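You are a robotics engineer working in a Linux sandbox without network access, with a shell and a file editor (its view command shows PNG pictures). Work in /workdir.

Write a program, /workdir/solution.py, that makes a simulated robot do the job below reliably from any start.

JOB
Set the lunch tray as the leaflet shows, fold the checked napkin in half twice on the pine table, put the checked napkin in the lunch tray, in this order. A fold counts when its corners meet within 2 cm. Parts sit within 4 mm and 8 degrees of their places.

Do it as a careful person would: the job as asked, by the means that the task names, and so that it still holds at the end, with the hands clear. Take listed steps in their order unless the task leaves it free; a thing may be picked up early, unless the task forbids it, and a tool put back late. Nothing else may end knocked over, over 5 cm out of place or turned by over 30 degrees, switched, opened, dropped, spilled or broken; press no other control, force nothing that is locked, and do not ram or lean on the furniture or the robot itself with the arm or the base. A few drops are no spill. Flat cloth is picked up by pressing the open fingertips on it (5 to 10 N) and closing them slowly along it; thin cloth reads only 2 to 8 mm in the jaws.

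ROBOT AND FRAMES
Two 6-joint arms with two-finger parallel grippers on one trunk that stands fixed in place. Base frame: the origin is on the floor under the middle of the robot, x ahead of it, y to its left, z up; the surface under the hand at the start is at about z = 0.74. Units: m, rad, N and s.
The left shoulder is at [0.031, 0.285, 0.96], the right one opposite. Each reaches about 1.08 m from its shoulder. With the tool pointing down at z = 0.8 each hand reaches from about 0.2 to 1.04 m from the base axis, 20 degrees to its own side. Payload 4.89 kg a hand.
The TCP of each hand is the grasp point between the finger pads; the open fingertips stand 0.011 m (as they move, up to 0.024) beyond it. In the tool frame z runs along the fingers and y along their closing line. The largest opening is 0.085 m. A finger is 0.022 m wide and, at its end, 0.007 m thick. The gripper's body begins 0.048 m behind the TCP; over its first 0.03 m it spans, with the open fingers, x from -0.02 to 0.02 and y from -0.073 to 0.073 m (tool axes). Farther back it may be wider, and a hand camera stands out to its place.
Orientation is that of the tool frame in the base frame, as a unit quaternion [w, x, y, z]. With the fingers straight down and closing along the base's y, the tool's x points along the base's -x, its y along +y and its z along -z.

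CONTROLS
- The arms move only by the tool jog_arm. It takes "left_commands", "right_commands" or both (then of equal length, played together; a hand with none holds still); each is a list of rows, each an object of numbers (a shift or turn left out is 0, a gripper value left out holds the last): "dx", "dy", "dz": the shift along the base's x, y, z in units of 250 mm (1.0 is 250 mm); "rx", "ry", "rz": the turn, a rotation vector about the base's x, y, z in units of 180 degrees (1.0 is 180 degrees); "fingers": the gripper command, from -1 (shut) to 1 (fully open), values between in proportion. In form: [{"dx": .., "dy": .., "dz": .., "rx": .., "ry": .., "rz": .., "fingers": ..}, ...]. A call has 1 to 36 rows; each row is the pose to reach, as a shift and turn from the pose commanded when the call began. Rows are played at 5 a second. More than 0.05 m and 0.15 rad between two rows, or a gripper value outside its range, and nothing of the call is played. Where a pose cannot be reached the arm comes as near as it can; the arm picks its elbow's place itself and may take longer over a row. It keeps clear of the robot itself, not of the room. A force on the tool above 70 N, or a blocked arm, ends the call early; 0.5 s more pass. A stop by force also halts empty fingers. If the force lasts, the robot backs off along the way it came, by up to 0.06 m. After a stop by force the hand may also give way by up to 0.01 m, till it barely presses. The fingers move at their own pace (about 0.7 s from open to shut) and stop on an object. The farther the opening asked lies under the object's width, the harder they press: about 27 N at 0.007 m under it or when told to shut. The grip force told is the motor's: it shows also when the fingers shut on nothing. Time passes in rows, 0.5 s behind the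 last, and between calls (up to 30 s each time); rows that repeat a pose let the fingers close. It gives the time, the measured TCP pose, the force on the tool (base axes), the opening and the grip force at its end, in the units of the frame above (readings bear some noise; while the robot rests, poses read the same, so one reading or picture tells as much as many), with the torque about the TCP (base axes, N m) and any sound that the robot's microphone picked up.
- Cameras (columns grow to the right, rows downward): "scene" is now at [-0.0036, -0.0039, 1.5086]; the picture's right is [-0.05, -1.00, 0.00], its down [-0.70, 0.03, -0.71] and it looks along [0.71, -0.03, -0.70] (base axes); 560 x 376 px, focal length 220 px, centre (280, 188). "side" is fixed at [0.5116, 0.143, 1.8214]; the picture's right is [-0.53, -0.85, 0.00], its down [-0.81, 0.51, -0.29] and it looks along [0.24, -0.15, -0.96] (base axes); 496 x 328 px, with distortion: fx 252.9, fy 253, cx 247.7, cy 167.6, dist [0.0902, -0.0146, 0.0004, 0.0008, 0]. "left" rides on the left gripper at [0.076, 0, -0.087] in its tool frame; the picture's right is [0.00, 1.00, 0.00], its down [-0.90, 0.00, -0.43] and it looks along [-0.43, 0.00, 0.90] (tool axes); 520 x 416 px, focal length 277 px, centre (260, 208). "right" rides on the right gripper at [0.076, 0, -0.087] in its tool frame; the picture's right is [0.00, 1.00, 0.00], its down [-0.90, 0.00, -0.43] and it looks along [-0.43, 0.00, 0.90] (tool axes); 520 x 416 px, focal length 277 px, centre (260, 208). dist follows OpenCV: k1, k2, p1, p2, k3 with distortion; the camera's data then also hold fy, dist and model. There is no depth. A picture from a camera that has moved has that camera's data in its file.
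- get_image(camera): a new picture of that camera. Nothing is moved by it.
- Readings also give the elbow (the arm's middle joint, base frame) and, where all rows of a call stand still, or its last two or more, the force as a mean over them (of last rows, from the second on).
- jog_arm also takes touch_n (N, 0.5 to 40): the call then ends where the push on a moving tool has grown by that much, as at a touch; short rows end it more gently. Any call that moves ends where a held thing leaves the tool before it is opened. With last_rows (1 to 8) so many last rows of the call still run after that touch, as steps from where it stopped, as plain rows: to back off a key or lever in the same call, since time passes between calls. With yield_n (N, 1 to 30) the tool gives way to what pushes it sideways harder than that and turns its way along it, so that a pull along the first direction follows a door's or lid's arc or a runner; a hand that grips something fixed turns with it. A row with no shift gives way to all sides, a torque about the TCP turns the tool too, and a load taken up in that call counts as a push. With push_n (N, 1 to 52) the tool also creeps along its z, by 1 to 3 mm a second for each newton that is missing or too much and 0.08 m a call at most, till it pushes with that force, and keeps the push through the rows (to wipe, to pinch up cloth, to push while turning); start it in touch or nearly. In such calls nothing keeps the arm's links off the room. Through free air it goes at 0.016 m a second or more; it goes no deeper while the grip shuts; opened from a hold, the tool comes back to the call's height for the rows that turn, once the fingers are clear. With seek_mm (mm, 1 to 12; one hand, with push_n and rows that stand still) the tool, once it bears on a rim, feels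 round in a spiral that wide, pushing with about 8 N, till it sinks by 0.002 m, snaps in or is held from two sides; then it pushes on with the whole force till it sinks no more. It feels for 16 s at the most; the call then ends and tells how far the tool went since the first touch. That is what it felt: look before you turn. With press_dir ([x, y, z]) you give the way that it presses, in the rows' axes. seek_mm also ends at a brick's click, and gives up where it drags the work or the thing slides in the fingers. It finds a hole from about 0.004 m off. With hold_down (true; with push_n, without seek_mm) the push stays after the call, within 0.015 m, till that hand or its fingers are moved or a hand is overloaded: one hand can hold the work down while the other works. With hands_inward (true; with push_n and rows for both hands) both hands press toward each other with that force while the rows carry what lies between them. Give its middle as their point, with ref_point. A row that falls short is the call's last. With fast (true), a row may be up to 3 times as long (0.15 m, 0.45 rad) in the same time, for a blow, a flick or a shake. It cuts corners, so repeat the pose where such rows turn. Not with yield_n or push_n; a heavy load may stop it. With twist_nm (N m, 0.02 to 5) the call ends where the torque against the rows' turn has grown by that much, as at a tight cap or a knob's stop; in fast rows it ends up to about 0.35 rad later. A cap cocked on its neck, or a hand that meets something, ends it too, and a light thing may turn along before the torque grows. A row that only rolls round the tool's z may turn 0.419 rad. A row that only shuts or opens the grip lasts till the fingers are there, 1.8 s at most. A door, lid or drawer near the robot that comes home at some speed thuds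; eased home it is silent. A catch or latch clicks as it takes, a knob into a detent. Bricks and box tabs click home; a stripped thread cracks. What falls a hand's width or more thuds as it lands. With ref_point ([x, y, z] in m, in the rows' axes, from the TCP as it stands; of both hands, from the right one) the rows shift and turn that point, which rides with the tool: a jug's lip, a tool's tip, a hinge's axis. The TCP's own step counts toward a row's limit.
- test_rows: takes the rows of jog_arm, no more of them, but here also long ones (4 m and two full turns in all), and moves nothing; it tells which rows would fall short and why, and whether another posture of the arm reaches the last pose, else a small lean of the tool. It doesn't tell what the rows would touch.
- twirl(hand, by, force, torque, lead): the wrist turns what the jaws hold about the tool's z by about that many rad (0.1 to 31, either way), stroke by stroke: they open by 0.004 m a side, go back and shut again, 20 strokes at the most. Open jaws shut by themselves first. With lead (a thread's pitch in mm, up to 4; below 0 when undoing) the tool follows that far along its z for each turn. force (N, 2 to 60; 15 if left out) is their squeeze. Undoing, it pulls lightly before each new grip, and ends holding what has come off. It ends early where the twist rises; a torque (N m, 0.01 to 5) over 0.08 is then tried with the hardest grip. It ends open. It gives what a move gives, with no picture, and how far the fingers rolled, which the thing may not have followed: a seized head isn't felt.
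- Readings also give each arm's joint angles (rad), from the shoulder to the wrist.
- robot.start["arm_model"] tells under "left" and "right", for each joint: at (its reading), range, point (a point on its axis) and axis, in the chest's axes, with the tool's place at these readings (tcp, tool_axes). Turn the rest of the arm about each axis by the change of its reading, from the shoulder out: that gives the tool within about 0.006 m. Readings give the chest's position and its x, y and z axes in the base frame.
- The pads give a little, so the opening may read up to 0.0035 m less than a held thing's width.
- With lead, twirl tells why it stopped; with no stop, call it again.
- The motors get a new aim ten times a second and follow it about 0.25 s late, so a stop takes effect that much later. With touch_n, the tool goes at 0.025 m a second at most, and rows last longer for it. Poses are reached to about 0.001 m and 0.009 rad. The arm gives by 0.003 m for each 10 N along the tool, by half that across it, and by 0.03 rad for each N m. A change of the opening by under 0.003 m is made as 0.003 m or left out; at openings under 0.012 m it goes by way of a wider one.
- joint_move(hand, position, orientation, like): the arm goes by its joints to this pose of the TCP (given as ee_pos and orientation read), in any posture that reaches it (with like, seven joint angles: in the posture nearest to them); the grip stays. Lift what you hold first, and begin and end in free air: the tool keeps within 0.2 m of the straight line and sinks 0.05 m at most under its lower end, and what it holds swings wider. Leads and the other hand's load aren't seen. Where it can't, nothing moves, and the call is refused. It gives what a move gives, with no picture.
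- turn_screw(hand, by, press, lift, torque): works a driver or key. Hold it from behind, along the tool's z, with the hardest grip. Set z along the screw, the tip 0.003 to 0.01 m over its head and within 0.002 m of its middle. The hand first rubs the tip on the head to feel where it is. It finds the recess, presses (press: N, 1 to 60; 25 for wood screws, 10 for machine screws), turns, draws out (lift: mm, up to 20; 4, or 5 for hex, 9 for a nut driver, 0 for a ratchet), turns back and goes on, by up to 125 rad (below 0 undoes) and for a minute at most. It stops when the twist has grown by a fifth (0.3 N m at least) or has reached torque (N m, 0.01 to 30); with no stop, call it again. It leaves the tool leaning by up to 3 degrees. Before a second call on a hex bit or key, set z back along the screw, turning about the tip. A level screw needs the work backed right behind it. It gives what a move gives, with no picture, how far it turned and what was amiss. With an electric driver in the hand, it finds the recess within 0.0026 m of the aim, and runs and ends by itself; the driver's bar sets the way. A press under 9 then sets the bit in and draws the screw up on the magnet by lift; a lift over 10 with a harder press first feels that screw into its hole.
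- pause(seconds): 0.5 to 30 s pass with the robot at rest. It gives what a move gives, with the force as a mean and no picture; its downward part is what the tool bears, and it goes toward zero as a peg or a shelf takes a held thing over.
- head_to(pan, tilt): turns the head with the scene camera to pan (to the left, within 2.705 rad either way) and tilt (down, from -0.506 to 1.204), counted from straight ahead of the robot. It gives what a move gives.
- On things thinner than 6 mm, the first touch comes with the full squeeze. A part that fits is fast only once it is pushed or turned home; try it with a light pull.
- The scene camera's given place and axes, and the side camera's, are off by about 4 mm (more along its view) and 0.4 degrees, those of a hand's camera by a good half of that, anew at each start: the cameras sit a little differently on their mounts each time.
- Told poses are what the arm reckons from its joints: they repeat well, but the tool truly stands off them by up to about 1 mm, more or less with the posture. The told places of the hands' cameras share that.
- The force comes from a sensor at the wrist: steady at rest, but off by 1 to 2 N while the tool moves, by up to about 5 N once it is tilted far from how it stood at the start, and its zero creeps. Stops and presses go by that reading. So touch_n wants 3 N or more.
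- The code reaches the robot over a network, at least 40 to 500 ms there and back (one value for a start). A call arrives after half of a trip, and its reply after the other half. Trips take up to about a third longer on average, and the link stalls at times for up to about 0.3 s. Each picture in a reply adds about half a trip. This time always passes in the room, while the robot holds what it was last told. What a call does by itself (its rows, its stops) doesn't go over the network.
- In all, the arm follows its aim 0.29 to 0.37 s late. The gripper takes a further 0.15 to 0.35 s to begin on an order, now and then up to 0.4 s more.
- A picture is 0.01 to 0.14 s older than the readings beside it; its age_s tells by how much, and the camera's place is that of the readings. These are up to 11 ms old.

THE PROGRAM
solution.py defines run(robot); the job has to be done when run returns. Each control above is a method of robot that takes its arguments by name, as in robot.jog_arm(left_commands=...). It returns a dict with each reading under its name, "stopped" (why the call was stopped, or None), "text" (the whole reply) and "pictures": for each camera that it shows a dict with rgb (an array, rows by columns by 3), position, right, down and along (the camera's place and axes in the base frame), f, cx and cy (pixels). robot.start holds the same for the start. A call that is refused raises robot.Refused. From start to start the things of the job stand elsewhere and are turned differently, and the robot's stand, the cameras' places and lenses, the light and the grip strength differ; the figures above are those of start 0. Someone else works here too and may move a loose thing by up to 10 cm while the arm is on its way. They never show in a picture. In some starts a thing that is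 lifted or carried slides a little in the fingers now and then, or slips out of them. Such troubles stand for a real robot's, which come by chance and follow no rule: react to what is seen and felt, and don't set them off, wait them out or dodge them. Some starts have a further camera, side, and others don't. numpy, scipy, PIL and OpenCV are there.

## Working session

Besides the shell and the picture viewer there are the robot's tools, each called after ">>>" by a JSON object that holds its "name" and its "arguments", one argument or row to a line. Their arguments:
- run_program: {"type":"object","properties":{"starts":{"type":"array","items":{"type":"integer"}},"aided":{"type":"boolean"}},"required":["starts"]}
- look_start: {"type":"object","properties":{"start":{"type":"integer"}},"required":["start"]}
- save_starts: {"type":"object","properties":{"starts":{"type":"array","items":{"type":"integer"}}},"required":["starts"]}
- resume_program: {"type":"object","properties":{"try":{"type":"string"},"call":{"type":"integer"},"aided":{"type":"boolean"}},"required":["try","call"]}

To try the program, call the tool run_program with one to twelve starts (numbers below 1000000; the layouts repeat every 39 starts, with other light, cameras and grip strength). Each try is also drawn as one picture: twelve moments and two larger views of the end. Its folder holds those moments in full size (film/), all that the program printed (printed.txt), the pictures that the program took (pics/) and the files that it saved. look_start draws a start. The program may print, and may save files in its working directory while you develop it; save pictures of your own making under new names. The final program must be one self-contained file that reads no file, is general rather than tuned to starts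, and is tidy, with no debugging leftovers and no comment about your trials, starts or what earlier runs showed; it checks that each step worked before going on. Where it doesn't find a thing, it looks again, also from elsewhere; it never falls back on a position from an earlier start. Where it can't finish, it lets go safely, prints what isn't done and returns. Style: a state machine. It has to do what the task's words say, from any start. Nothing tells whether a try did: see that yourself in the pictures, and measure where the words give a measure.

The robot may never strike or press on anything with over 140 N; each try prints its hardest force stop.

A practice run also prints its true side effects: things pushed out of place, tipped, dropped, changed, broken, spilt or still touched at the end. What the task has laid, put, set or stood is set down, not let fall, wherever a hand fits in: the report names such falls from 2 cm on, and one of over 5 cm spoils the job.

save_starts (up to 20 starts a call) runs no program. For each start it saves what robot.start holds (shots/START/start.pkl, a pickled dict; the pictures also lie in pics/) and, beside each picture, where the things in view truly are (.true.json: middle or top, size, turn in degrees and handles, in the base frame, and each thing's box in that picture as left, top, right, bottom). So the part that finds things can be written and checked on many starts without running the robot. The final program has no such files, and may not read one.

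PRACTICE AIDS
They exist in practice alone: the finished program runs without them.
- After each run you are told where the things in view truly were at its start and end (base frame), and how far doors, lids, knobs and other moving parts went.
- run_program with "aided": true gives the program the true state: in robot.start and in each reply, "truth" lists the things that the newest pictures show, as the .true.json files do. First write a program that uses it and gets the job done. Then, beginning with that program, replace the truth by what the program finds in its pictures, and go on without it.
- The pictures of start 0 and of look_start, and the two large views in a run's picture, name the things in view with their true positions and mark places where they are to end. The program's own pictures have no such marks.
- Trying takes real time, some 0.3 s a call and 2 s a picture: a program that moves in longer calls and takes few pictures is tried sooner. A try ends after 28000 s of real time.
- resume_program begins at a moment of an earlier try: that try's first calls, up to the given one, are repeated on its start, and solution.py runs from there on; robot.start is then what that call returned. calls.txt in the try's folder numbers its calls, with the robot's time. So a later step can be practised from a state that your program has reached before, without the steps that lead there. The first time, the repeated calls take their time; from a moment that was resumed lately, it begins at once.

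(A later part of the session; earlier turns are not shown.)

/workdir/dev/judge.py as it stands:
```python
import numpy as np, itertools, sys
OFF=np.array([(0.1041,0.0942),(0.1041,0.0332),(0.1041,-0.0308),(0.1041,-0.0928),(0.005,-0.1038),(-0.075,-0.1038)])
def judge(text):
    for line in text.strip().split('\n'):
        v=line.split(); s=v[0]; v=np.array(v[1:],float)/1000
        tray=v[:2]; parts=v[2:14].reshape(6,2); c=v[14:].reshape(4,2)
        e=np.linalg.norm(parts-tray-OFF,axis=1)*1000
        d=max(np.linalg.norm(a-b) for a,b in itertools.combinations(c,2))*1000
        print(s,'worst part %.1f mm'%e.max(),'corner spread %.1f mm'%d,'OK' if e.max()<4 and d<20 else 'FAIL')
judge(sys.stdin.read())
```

>>> {"name": "run_program", "arguments": {
  "starts": [3067,3068,3069,3070,3071,3072,3073,3074,3075,3076,3077,3078]
}}

```text
start 3067: the program ran to its end; ended at 385 s after 158 calls; force stops 0; side effects: none; picture: runs/083_start3067/film.png
truly, at the start (base frame, m): olive jar middle [0.599, -0.348, 0.766], turned -88.0 degrees; tiramisu jar middle [0.508, -0.046, 0.771], turned -168.0 degrees; small glass middle [0.555, -0.198, 0.777], turned 147.0 degrees; lemonade bottle middle [0.789, -0.288, 0.809], turned -147.0 degrees; salt cellar middle [0.784, -0.381, 0.768], turned -44.0 degrees; pepper pot middle [0.556, 0.031, 0.768], turned -38.0 degrees; checked napkin middle [0.701, 0.268, 0.74], its own corners [[0.56, 0.458, 0.741], [0.515, 0.138, 0.741], [0.834, 0.086, 0.741], [0.879, 0.406, 0.741]], 100% lying open; pine table top [0.842, 0.13, 0.74], turned -90.0 degrees; lunch tray top [0.713, -0.073, 0.746], turned -90.0 degrees; lunch tray middle [0.744, -0.095, 0.754], turned -90.0 degrees; leaflet middle [1.062, 0.166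, 0.873], turned -97.0 degrees
truly, at the end (base frame, m): olive jar middle [0.848, -0.002, 0.772], turned -66.0 degrees; tiramisu jar middle [0.848, -0.062, 0.777], turned -142.0 degrees; small glass middle [0.85, -0.126, 0.783], turned -176.0 degrees; lemonade bottle middle [0.848, -0.188, 0.815], turned -144.0 degrees; salt cellar middle [0.75, -0.199, 0.774], turned -30.0 degrees; pepper pot middle [0.669, -0.199, 0.774], turned -61.0 degrees; checked napkin middle [0.71, -0.071, 0.749], its own corners [[0.631, -0.157, 0.748], [0.635, -0.154, 0.749], [0.638, -0.153, 0.75], [0.64, -0.146, 0.747]], 27% lying open; pine table top [0.842, 0.13, 0.74], turned -90.0 degrees; lunch tray top [0.713, -0.073, 0.746], turned -90.0 degrees; lunch tray middle [0.744, -0.095, 0.754], turned -90.0 degrees

start 3068: the program ran to its end; ended at 387 s after 159 calls; force stops 0; side effects: none; picture: runs/083_start3068/film.png
truly, at the start (base frame, m): olive jar middle [0.638, -0.202, 0.766], turned 24.0 degrees; tiramisu jar middle [0.688, -0.379, 0.771], turned 71.0 degrees; small glass middle [0.736, -0.522, 0.777], turned 144.0 degrees; lemonade bottle middle [0.991, -0.396, 0.809], turned 11.0 degrees; salt cellar middle [0.668, -0.488, 0.768], turned -6.0 degrees; pepper pot middle [0.864, -0.37, 0.768], turned 49.0 degrees; checked napkin middle [0.815, 0.164, 0.74], its own corners [[0.669, 0.35, 0.741], [0.633, 0.029, 0.741], [0.953, -0.014, 0.741], [0.989, 0.307, 0.741]], 100% lying open; pine table top [0.942, 0.03, 0.74], turned -90.0 degrees; lunch tray top [0.813, -0.173, 0.746], turned -90.0 degrees; lunch tray middle [0.844, -0.195, 0.754], turned -90.0 degrees
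truly, at the end (base frame, m): olive jar middle [0.948, -0.101, 0.772], turned 29.0 degrees; tiramisu jar middle [0.948, -0.163, 0.777], turned 134.0 degrees; small glass middle [0.949, -0.226, 0.783], turned -139.0 degrees; lemonade bottle middle [0.947, -0.289, 0.815], turned 18.0 degrees; salt cellar middle [0.849, -0.3, 0.774], turned 14.0 degrees; pepper pot middle [0.768, -0.3, 0.774], turned 20.0 degrees; checked napkin middle [0.807, -0.173, 0.75], its own corners [[0.73, -0.256, 0.748], [0.732, -0.256, 0.749], [0.733, -0.255, 0.75], [0.74, -0.249, 0.747]], 27% lying open; pine table top [0.942, 0.03, 0.74], turned -90.0 degrees; lunch tray top [0.813, -0.173, 0.746], turned -90.0 degrees; lunch tray middle [0.844, -0.195, 0.754], turned -90.0 degrees

start 3069: the program ran to its end; ended at 439 s after 185 calls; force stops 0; side effects: none; picture: runs/083_start3069/film.png
truly, at the start (base frame, m): olive jar middle [0.713, -0.115, 0.766], turned -164.0 degrees; tiramisu jar middle [0.698, -0.016, 0.771], turned 145.0 degrees; small glass middle [0.697, -0.24, 0.777], turned 32.0 degrees; lemonade bottle middle [0.846, -0.501, 0.809], turned -114.0 degrees; salt cellar middle [0.976, -0.331, 0.768], turned 97.0 degrees; pepper pot middle [0.869, -0.357, 0.768], turned 64.0 degrees; checked napkin middle [0.846, 0.233, 0.74], its own corners [[0.68, 0.401, 0.741], [0.68, 0.078, 0.741], [1.002, 0.072, 0.741], [1.002, 0.395, 0.741]], 100% lying open; pine table top [0.992, 0.08, 0.74], turned -90.0 degrees; lunch tray top [0.863, -0.123, 0.746], turned -90.0 degrees; lunch tray middle [0.894, -0.145, 0.754], turned -90.0 degrees
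truly, at the end (base frame, m): olive jar middle [0.999, -0.051, 0.772], turned -169.0 degrees; tiramisu jar middle [0.998, -0.112, 0.777], turned 168.0 degrees; small glass middle [0.999, -0.176, 0.783], turned 80.0 degrees; lemonade bottle middle [0.998, -0.238, 0.815], turned -95.0 degrees; salt cellar middle [0.899, -0.249, 0.774], turned 102.0 degrees; pepper pot middle [0.819, -0.25, 0.774], turned 71.0 degrees; checked napkin middle [0.856, -0.124, 0.749], its own corners [[0.773, -0.205, 0.748], [0.78, -0.202, 0.749], [0.782, -0.201, 0.75], [0.785, -0.201, 0.747]], 27% lying open; pine table top [0.992, 0.08, 0.74], turned -90.0 degrees; lunch tray top [0.863, -0.123, 0.746], turned -90.0 degrees; lunch tray middle [0.894, -0.145, 0.754], turned -90.0 degrees

start 3070: the program ran to its end; ended at 461 s after 171 calls; force stops 0; side effects: none; picture: runs/083_start3070/film.png
truly, at the start (base frame, m): olive jar middle [0.684, -0.154, 0.766], turned -79.0 degrees; tiramisu jar middle [0.688, -0.057, 0.771], turned -24.0 degrees; small glass middle [0.744, -0.418, 0.777], turned -143.0 degrees; lemonade bottle middle [0.98, -0.385, 0.809], turned 44.0 degrees; salt cellar middle [0.816, -0.462, 0.768], turned 100.0 degrees; pepper pot middle [0.714, -0.249, 0.768], turned 13.0 degrees; checked napkin middle [0.851, 0.168, 0.74], its own corners [[0.67, 0.32, 0.741], [0.699, -0.001, 0.741], [1.021, 0.022, 0.741], [0.992, 0.343, 0.741]], 100% lying open; pine table top [0.992, 0.03, 0.74], turned -90.0 degrees; lunch tray top [0.863, -0.173, 0.746], turned -90.0 degrees
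truly, at the end (base frame, m): olive jar middle [0.999, -0.101, 0.772], turned -78.0 degrees; tiramisu jar middle [0.999, -0.162, 0.777], turned 11.0 degrees; small glass middle [0.999, -0.225, 0.783], turned -76.0 degrees; lemonade bottle middle [0.999, -0.287, 0.815], turned 50.0 degrees; salt cellar middle [0.899, -0.3, 0.774], turned 113.0 degrees; pepper pot middle [0.819, -0.299, 0.774], turned 17.0 degrees; checked napkin middle [0.858, -0.173, 0.749], its own corners [[0.777, -0.255, 0.748], [0.785, -0.254, 0.749], [0.788, -0.253, 0.75], [0.786, -0.248, 0.747]], 27% lying open; pine table top [0.992, 0.03, 0.74], turned -90.0 degrees; lunch tray top [0.863, -0.173, 0.746], turned -90.0 degrees; lunch tray middle [0.894, -0.195, 0.754], turned -90.0 degrees

start 3071: the program ran to its end; ended at 414 s after 170 calls; force stops 0; side effects: none; picture: runs/083_start3071/film.png
truly, at the start (base frame, m): olive jar middle [0.62, -0.094, 0.766], turned 97.0 degrees; tiramisu jar middle [0.655, 0.077, 0.771], turned 8.0 degrees; small glass middle [0.891, -0.256, 0.777], turned 60.0 degrees; lemonade bottle middle [0.677, -0.243, 0.809], turned -126.0 degrees; salt cellar middle [0.784, -0.228, 0.768], turned 170.0 degrees; pepper pot middle [0.752, -0.359, 0.768], turned 155.0 degrees; checked napkin middle [0.785, 0.317, 0.74], its own corners [[0.624, 0.489, 0.741], [0.616, 0.166, 0.741], [0.938, 0.152, 0.741], [0.946, 0.475, 0.741]], 100% lying open; pine table top [0.942, 0.18, 0.74], turned -90.0 degrees; lunch tray top [0.813, -0.023, 0.746], turned -90.0 degrees
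truly, at the end (base frame, m): olive jar middle [0.949, 0.048, 0.772], turned 100.0 degrees; tiramisu jar middle [0.949, -0.013, 0.777], turned 30.0 degrees; small glass middle [0.949, -0.076, 0.783], turned 111.0 degrees; lemonade bottle middle [0.948, -0.138, 0.815], turned -120.0 degrees; salt cellar middle [0.849, -0.148, 0.774], turned 175.0 degrees; pepper pot middle [0.769, -0.149, 0.774], turned 172.0 degrees; checked napkin middle [0.811, -0.023, 0.749], its own corners [[0.729, -0.106, 0.748], [0.737, -0.104, 0.749], [0.74, -0.103, 0.75], [0.739, -0.097, 0.747]], 26% lying open; pine table top [0.942, 0.18, 0.74], turned -90.0 degrees; lunch tray top [0.813, -0.023, 0.746], turned -90.0 degrees; lunch tray middle [0.844, -0.045, 0.754], turned -90.0 degrees

start 3072: the program ran to its end; ended at 400 s after 160 calls; force stops 0; side effects: none; picture: runs/083_start3072/film.png
truly, at the start (base frame, m): olive jar middle [0.607, -0.153, 0.766], turned -106.0 degrees; tiramisu jar middle [0.584, -0.238, 0.771], turned 163.0 degrees; small glass middle [0.678, -0.473, 0.777], turned -105.0 degrees; lemonade bottle middle [0.818, -0.486, 0.809], turned 110.0 degrees; salt cellar middle [0.626, -0.371, 0.768], turned 4.0 degrees; pepper pot middle [0.908, -0.376, 0.768], turned 63.0 degrees; checked napkin middle [0.769, 0.175, 0.74], its own corners [[0.546, 0.252, 0.741], [0.688, -0.038, 0.741], [0.981, 0.098, 0.741], [0.838, 0.389, 0.741]], 100% lying open; pine table top [0.892, 0.03, 0.74], turned -90.0 degrees; lunch tray top [0.763, -0.173, 0.746], turned -90.0 degrees; lunch tray middle [0.794, -0.195, 0.754], turned -90.0 degrees
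truly, at the end (base frame, m): olive jar middle [0.899, -0.102, 0.772], turned -123.0 degrees; tiramisu jar middle [0.898, -0.162, 0.777], turned -147.0 degrees; small glass middle [0.899, -0.225, 0.783], turned -36.0 degrees; lemonade bottle middle [0.898, -0.287, 0.815], turned 125.0 degrees; salt cellar middle [0.8, -0.298, 0.774], turned 13.0 degrees; pepper pot middle [0.719, -0.299, 0.774], turned 50.0 degrees; checked napkin middle [0.761, -0.173, 0.75], its own corners [[0.682, -0.256, 0.748], [0.685, -0.254, 0.749], [0.687, -0.254, 0.75], [0.69, -0.249, 0.747]], 27% lying open; pine table top [0.892, 0.03, 0.74], turned -90.0 degrees; lunch tray top [0.763, -0.173, 0.746], turned -90.0 degrees; lunch tray middle [0.794, -0.195, 0.754], turned -90.0 degrees

start 3073: the program ran to its end; ended at 447 s after 177 calls; force stops 0; side effects: none; picture: runs/083_start3073/film.png
truly, at the start (base frame, m): olive jar middle [0.694, -0.19, 0.766], turned -62.0 degrees; tiramisu jar middle [0.695, -0.013, 0.771], turned 65.0 degrees; small glass middle [0.71, -0.345, 0.777], turned 142.0 degrees; lemonade bottle middle [0.928, -0.33, 0.809], turned 63.0 degrees; salt cellar middle [0.825, -0.319, 0.768], turned 38.0 degrees; pepper pot middle [0.794, -0.373, 0.768], turned 11.0 degrees; checked napkin middle [0.837, 0.267, 0.74], its own corners [[0.689, 0.45, 0.741], [0.657, 0.129, 0.741], [0.977, 0.09, 0.741], [1.01, 0.411, 0.741]], 100% lying open; pine table top [0.992, 0.08, 0.74], turned -90.0 degrees; lunch tray top [0.863, -0.123, 0.746], turned -90.0 degrees; lunch tray middle [0.894, -0.145, 0.754], turned -90.0 degrees
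truly, at the end (base frame, m): olive jar middle [0.999, -0.051, 0.772], turned -101.0 degrees; tiramisu jar middle [0.999, -0.112, 0.777], turned 88.0 degrees; small glass middle [0.999, -0.175, 0.783], turned -159.0 degrees; lemonade bottle middle [0.998, -0.237, 0.815], turned 68.0 degrees; salt cellar middle [0.9, -0.249, 0.774], turned 3.0 degrees; pepper pot middle [0.819, -0.249, 0.774], turned 21.0 degrees; checked napkin middle [0.858, -0.123, 0.75], its own corners [[0.779, -0.205, 0.748], [0.782, -0.204, 0.749], [0.783, -0.203, 0.75], [0.788, -0.197, 0.747]], 27% lying open; pine table top [0.992, 0.08, 0.74], turned -90.0 degrees; lunch tray top [0.863, -0.123, 0.746], turned -90.0 degrees; lunch tray middle [0.894, -0.145, 0.754], turned -90.0 degrees

start 3074: the program ran to its end; ended at 392 s after 168 calls; force stops 0; side effects: none; picture: runs/083_start3074/film.png
truly, at the start (base frame, m): olive jar middle [0.531, -0.152, 0.766], turned 35.0 degrees; tiramisu jar middle [0.56, -0.057, 0.771], turned -86.0 degrees; small glass middle [0.542, -0.422, 0.777], turned -6.0 degrees; lemonade bottle middle [0.66, -0.379, 0.809], turned -22.0 degrees; salt cellar middle [0.841, -0.396, 0.768], turned -144.0 degrees; pepper pot middle [0.571, -0.244, 0.768], turned 174.0 degrees; checked napkin middle [0.711, 0.188, 0.74], its own corners [[0.609, 0.401, 0.741], [0.504, 0.096, 0.741], [0.807, -0.016, 0.741], [0.912, 0.29, 0.741]], 100% lying open; pine table top [0.842, 0.03, 0.74], turned -90.0 degrees; lunch tray top [0.713, -0.173, 0.746], turned -90.0 degrees; lunch tray middle [0.744, -0.195, 0.754], turned -90.0 degrees
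truly, at the end (base frame, m): olive jar middle [0.849, -0.101, 0.772], turned 29.0 degrees; tiramisu jar middle [0.849, -0.162, 0.777], turned -54.0 degrees; small glass middle [0.849, -0.225, 0.783], turned 63.0 degrees; lemonade bottle middle [0.848, -0.289, 0.815], turned -12.0 degrees; salt cellar middle [0.75, -0.299, 0.774], turned -138.0 degrees; pepper pot middle [0.669, -0.3, 0.774], turned 163.0 degrees; checked napkin middle [0.708, -0.174, 0.749], its own corners [[0.625, -0.256, 0.748], [0.632, -0.255, 0.749], [0.637, -0.254, 0.75], [0.633, -0.245, 0.747]], 27% lying open; pine table top [0.842, 0.03, 0.74], turned -90.0 degrees; lunch tray top [0.713, -0.173, 0.746], turned -90.0 degrees; lunch tray middle [0.744, -0.195, 0.754], turned -90.0 degrees

start 3075: the program ran to its end; ended at 370 s after 160 calls; force stops 0; side effects: none; picture: runs/083_start3075/film.png
truly, at the start (base frame, m): olive jar middle [0.61, -0.208, 0.766], turned -94.0 degrees; tiramisu jar middle [0.596, -0.089, 0.771], turned 36.0 degrees; small glass middle [0.614, -0.403, 0.777], turned 170.0 degrees; lemonade bottle middle [0.863, -0.429, 0.809], turned -166.0 degrees; salt cellar middle [0.727, -0.468, 0.768], turned -23.0 degrees; pepper pot middle [0.58, -0.269, 0.768], turned 69.0 degrees; checked napkin middle [0.769, 0.173, 0.74], its own corners [[0.619, 0.356, 0.741], [0.59, 0.034, 0.741], [0.911, -0.002, 0.741], [0.94, 0.32, 0.741]], 100% lying open; pine table top [0.892, 0.03, 0.74], turned -90.0 degrees; lunch tray top [0.763, -0.173, 0.746], turned -90.0 degrees; lunch tray middle [0.794, -0.195, 0.754], turned -90.0 degrees
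truly, at the end (base frame, m): olive jar middle [0.898, -0.101, 0.772], turned -131.0 degrees; tiramisu jar middle [0.899, -0.162, 0.777], turned 72.0 degrees; small glass middle [0.899, -0.226, 0.783], turned -127.0 degrees; lemonade bottle middle [0.899, -0.289, 0.815], turned -156.0 degrees; salt cellar middle [0.8, -0.299, 0.774], turned -8.0 degrees; pepper pot middle [0.719, -0.299, 0.774], turned 61.0 degrees; checked napkin middle [0.76, -0.172, 0.749], its own corners [[0.679, -0.255, 0.748], [0.683, -0.253, 0.749], [0.688, -0.252, 0.75], [0.688, -0.247, 0.747]], 27% lying open; pine table top [0.892, 0.03, 0.74], turned -90.0 degrees; lunch tray top [0.763, -0.173, 0.746], turned -90.0 degrees; lunch tray middle [0.794, -0.195, 0.754], turned -90.0 degrees

start 3076: the program ran to its end; ended at 428 s after 170 calls; force stops 0; side effects: none; picture: runs/083_start3076/film.png
truly, at the start (base frame, m): olive jar middle [0.604, -0.337, 0.766], turned -100.0 degrees; tiramisu jar middle [0.589, 0.03, 0.771], turned 153.0 degrees; small glass middle [0.602, -0.224, 0.777], turned -168.0 degrees; lemonade bottle middle [0.82, -0.347, 0.809], turned 0.0 degrees; salt cellar middle [0.705, -0.269, 0.768], turned -109.0 degrees; pepper pot middle [0.608, -0.15, 0.768], turned -99.0 degrees; checked napkin middle [0.77, 0.262, 0.74], its own corners [[0.652, 0.467, 0.741], [0.571, 0.154, 0.741], [0.881, 0.066, 0.741], [0.963, 0.379, 0.741]], 100% lying open; pine table top [0.892, 0.13, 0.74], turned -90.0 degrees; lunch tray top [0.763, -0.073, 0.746], turned -90.0 degrees; lunch tray middle [0.794, -0.095, 0.754], turned -90.0 degrees
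truly, at the end (base frame, m): olive jar middle [0.898, -0.001, 0.772], turned -69.0 degrees; tiramisu jar middle [0.899, -0.063, 0.777], turned 179.0 degrees; small glass middle [0.898, -0.126, 0.783], turned -146.0 degrees; lemonade bottle middle [0.898, -0.187, 0.815], turned 12.0 degrees; salt cellar middle [0.8, -0.199, 0.774], turned -102.0 degrees; pepper pot middle [0.719, -0.199, 0.774], turned -105.0 degrees; checked napkin middle [0.757, -0.072, 0.75], its own corners [[0.676, -0.155, 0.748], [0.685, -0.153, 0.749], [0.686, -0.154, 0.75], [0.686, -0.148, 0.747]], 26% lying open; pine table top [0.892, 0.13, 0.74], turned -90.0 degrees; lunch tray top [0.763, -0.073, 0.746], turned -90.0 degrees; lunch tray middle [0.794, -0.095, 0.754], turned -90.0 degrees

start 3077: the program ran to its end; ended at 447 s after 168 calls; force stops 0; side effects: none; picture: runs/083_start3077/film.png
truly, at the start (base frame, m): olive jar middle [0.655, -0.331, 0.766], turned -163.0 degrees; tiramisu jar middle [0.624, -0.239, 0.771], turned -17.0 degrees; small glass middle [0.65, -0.418, 0.777], turned 71.0 degrees; lemonade bottle middle [0.936, -0.411, 0.809], turned 0.0 degrees; salt cellar middle [0.745, -0.423, 0.768], turned -155.0 degrees; pepper pot middle [0.816, -0.396, 0.768], turned -75.0 degrees; checked napkin middle [0.826, 0.21, 0.74], its own corners [[0.718, 0.42, 0.741], [0.621, 0.112, 0.741], [0.927, 0.009, 0.741], [1.024, 0.317, 0.741]], 100% lying open; pine table top [0.942, 0.03, 0.74], turned -90.0 degrees; lunch tray top [0.813, -0.173, 0.746], turned -90.0 degrees; lunch tray middle [0.844, -0.195, 0.754], turned -90.0 degrees
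truly, at the end (base frame, m): olive jar middle [0.949, -0.102, 0.772], turned 151.0 degrees; tiramisu jar middle [0.948, -0.163, 0.777], turned 34.0 degrees; small glass middle [0.949, -0.226, 0.783], turned 140.0 degrees; lemonade bottle middle [0.948, -0.289, 0.815], turned 8.0 degrees; salt cellar middle [0.849, -0.299, 0.774], turned -144.0 degrees; pepper pot middle [0.769, -0.299, 0.774], turned -68.0 degrees; checked napkin middle [0.807, -0.174, 0.749], its own corners [[0.724, -0.255, 0.748], [0.729, -0.254, 0.749], [0.732, -0.252, 0.75], [0.733, -0.247, 0.747]], 27% lying open; pine table top [0.942, 0.03, 0.74], turned -90.0 degrees; lunch tray top [0.813, -0.173, 0.746], turned -90.0 degrees; lunch tray middle [0.844, -0.195, 0.754], turned -90.0 degrees

start 3078: the program ran to its end; ended at 416 s after 177 calls; force stops 0; side effects: none; picture: runs/083_start3078/film.png
truly, at the start (base frame, m): olive jar middle [0.651, -0.23, 0.766], turned -123.0 degrees; tiramisu jar middle [0.626, -0.022, 0.771], turned 142.0 degrees; small glass middle [0.901, -0.371, 0.777], turned 19.0 degrees; lemonade bottle middle [0.818, -0.357, 0.809], turned -52.0 degrees; salt cellar middle [0.624, -0.342, 0.768], turned -139.0 degrees; pepper pot middle [0.664, -0.432, 0.768], turned 36.0 degrees; checked napkin middle [0.838, 0.209, 0.74], its own corners [[0.684, 0.388, 0.741], [0.662, 0.066, 0.741], [0.984, 0.037, 0.741], [1.006, 0.359, 0.741]], 100% lying open; pine table top [0.942, 0.08, 0.74], turned -90.0 degrees; lunch tray top [0.813, -0.123, 0.746], turned -90.0 degrees; lunch tray middle [0.844, -0.145, 0.754], turned -90.0 degrees
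truly, at the end (base frame, m): olive jar middle [0.948, -0.051, 0.772], turned -113.0 degrees; tiramisu jar middle [0.948, -0.112, 0.777], turned 170.0 degrees; small glass middle [0.948, -0.177, 0.783], turned -40.0 degrees; lemonade bottle middle [0.948, -0.237, 0.815], turned -41.0 degrees; salt cellar middle [0.849, -0.249, 0.774], turned -129.0 degrees; pepper pot middle [0.769, -0.25, 0.774], turned 53.0 degrees; checked napkin middle [0.807, -0.124, 0.749], its own corners [[0.724, -0.206, 0.748], [0.731, -0.205, 0.749], [0.737, -0.205, 0.75], [0.732, -0.197, 0.747]], 27% lying open; pine table top [0.942, 0.08, 0.74], turned -90.0 degrees; lunch tray top [0.813, -0.123, 0.746], turned -90.0 degrees; lunch tray middle [0.844, -0.145, 0.754], turned -90.0 degrees
The lemonade bottle is not in the hand; looking for it.
```

```bash
cd /workdir && python3 dev/judge.py <<E
3067 744 -95 848 -2 848 -62 850 -126 848 -188 750 -199 669 -199 631 -157 635 -154 638 -153 640 -146
3068 844 -195 948 -101 948 -163 949 -226 947 -289 849 -300 768 -300 730 -256 732 -256 733 -255 740 -249
3069 894 -145 999 -51 998 -112 999 -176 998 -238 899 -249 819 -250 773 -205 780 -202 782 -201 785 -201
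3070 894 -195 999 -101 999 -162 999 -225 999 -287 899 -300 819 -299 777 -255 785 -254 788 -253 786 -248
3071 844 -45 949 48 949 -13 949 -76 948 -138 849 -148 769 -149 729 -106 737 -104 740 -103 739 -97
3072 794 -195 899 -102 898 -162 899 -225 898 -287 800 -298 719 -299 682 -256 685 -254 687 -254 690 -249
3073 894 -145 999 -51 999 -112 999 -175 998 -237 900 -249 819 -249 779 -205 782 -204 783 -203 788 -197
3074 744 -195 849 -101 849 -162 849 -225 848 -289 750 -299 669 -300 625 -256 632 -255 637 -254 633 -245
3075 794 -195 898 -101 899 -162 899 -226 899 -289 800 -299 719 -299 679 -255 683 -253 688 -252 688 -247
3076 794 -95 898 -1 899 -63 898 -126 898 -187 800 -199 719 -199 676 -155 685 -153 686 -154 686 -148
3077 844 -195 949 -102 948 -163 949 -226 948 -289 849 -299 769 -299 724 -255 729 -254 732 -252 733 -247
3078 844 -145 948 -51 948 -112 948 -177 948 -237 849 -249 769 -250 724 -206 731 -205 737 -205 732 -197
E
```

```text
3067 worst part 1.9 mm corner spread 14.2 mm OK
3068 worst part 1.6 mm corner spread 12.2 mm OK
3069 worst part 1.2 mm corner spread 12.6 mm OK
3070 worst part 1.2 mm corner spread 11.4 mm OK
3071 worst part 1.5 mm corner spread 13.5 mm OK
3072 worst part 1.5 mm corner spread 10.6 mm OK
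3073 worst part 1.2 mm corner spread 12.0 mm OK
3074 worst part 1.2 mm corner spread 13.6 mm OK
3075 worst part 1.5 mm corner spread 12.0 mm OK
3076 worst part 1.5 mm corner spread 12.2 mm OK
3077 worst part 1.5 mm corner spread 12.0 mm OK
3078 worst part 1.2 mm corner spread 13.0 mm OK
```

View /workdir/runs/083_start3078/film.png

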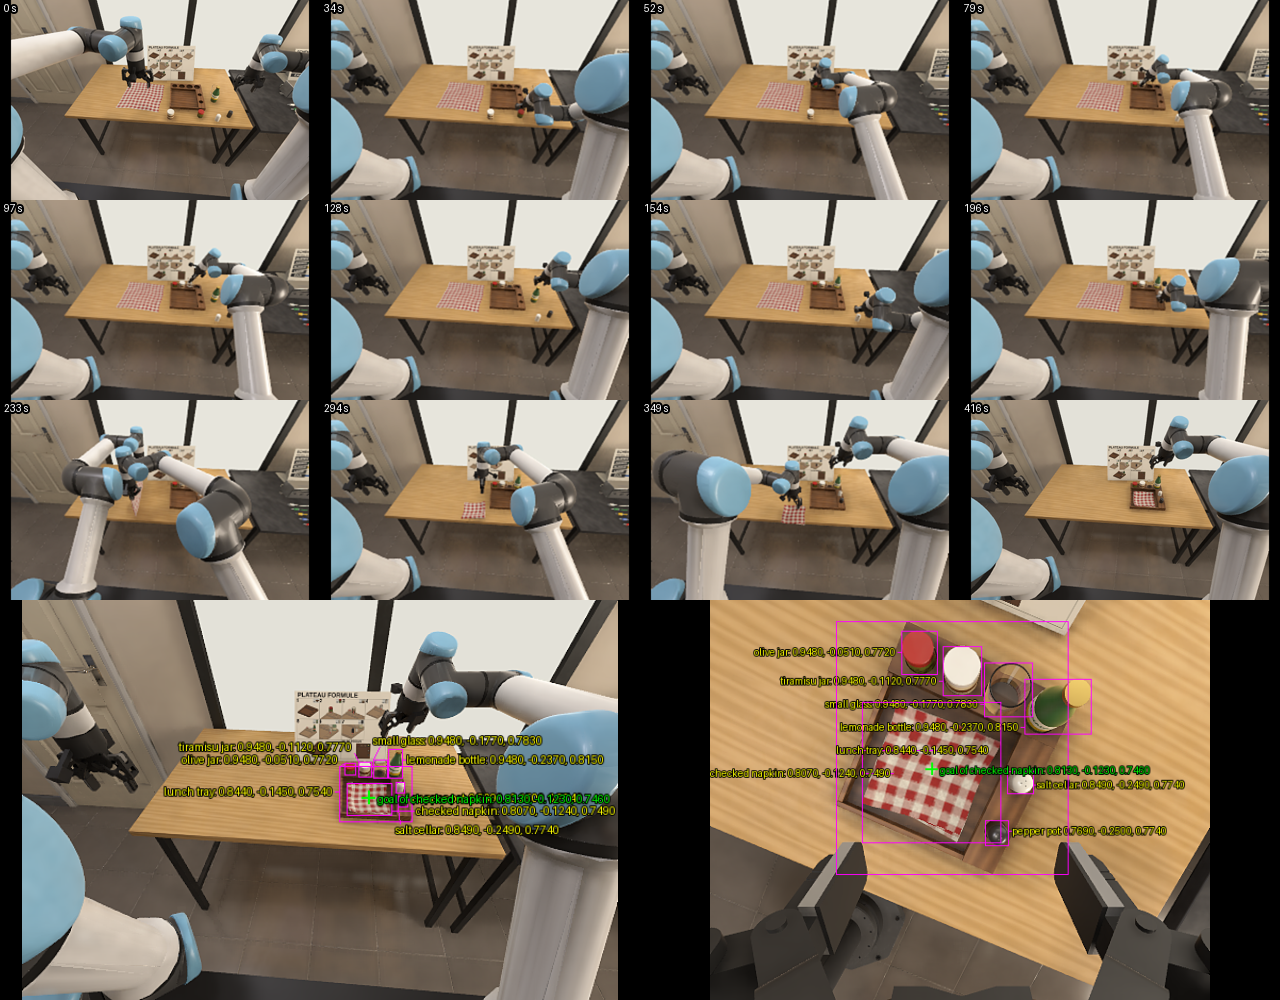

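```bash
cd /workdir && cmp solution.py tmp/final_076.py && echo same && python3 -m py_compile solution.py && echo compiles && wc -l solution.py && grep -nE "open\(|truth|pickle|imwrite|\.save\(|np\.load|json" solution.py | head
```

```text
same
compiles
1486 solution.py
```

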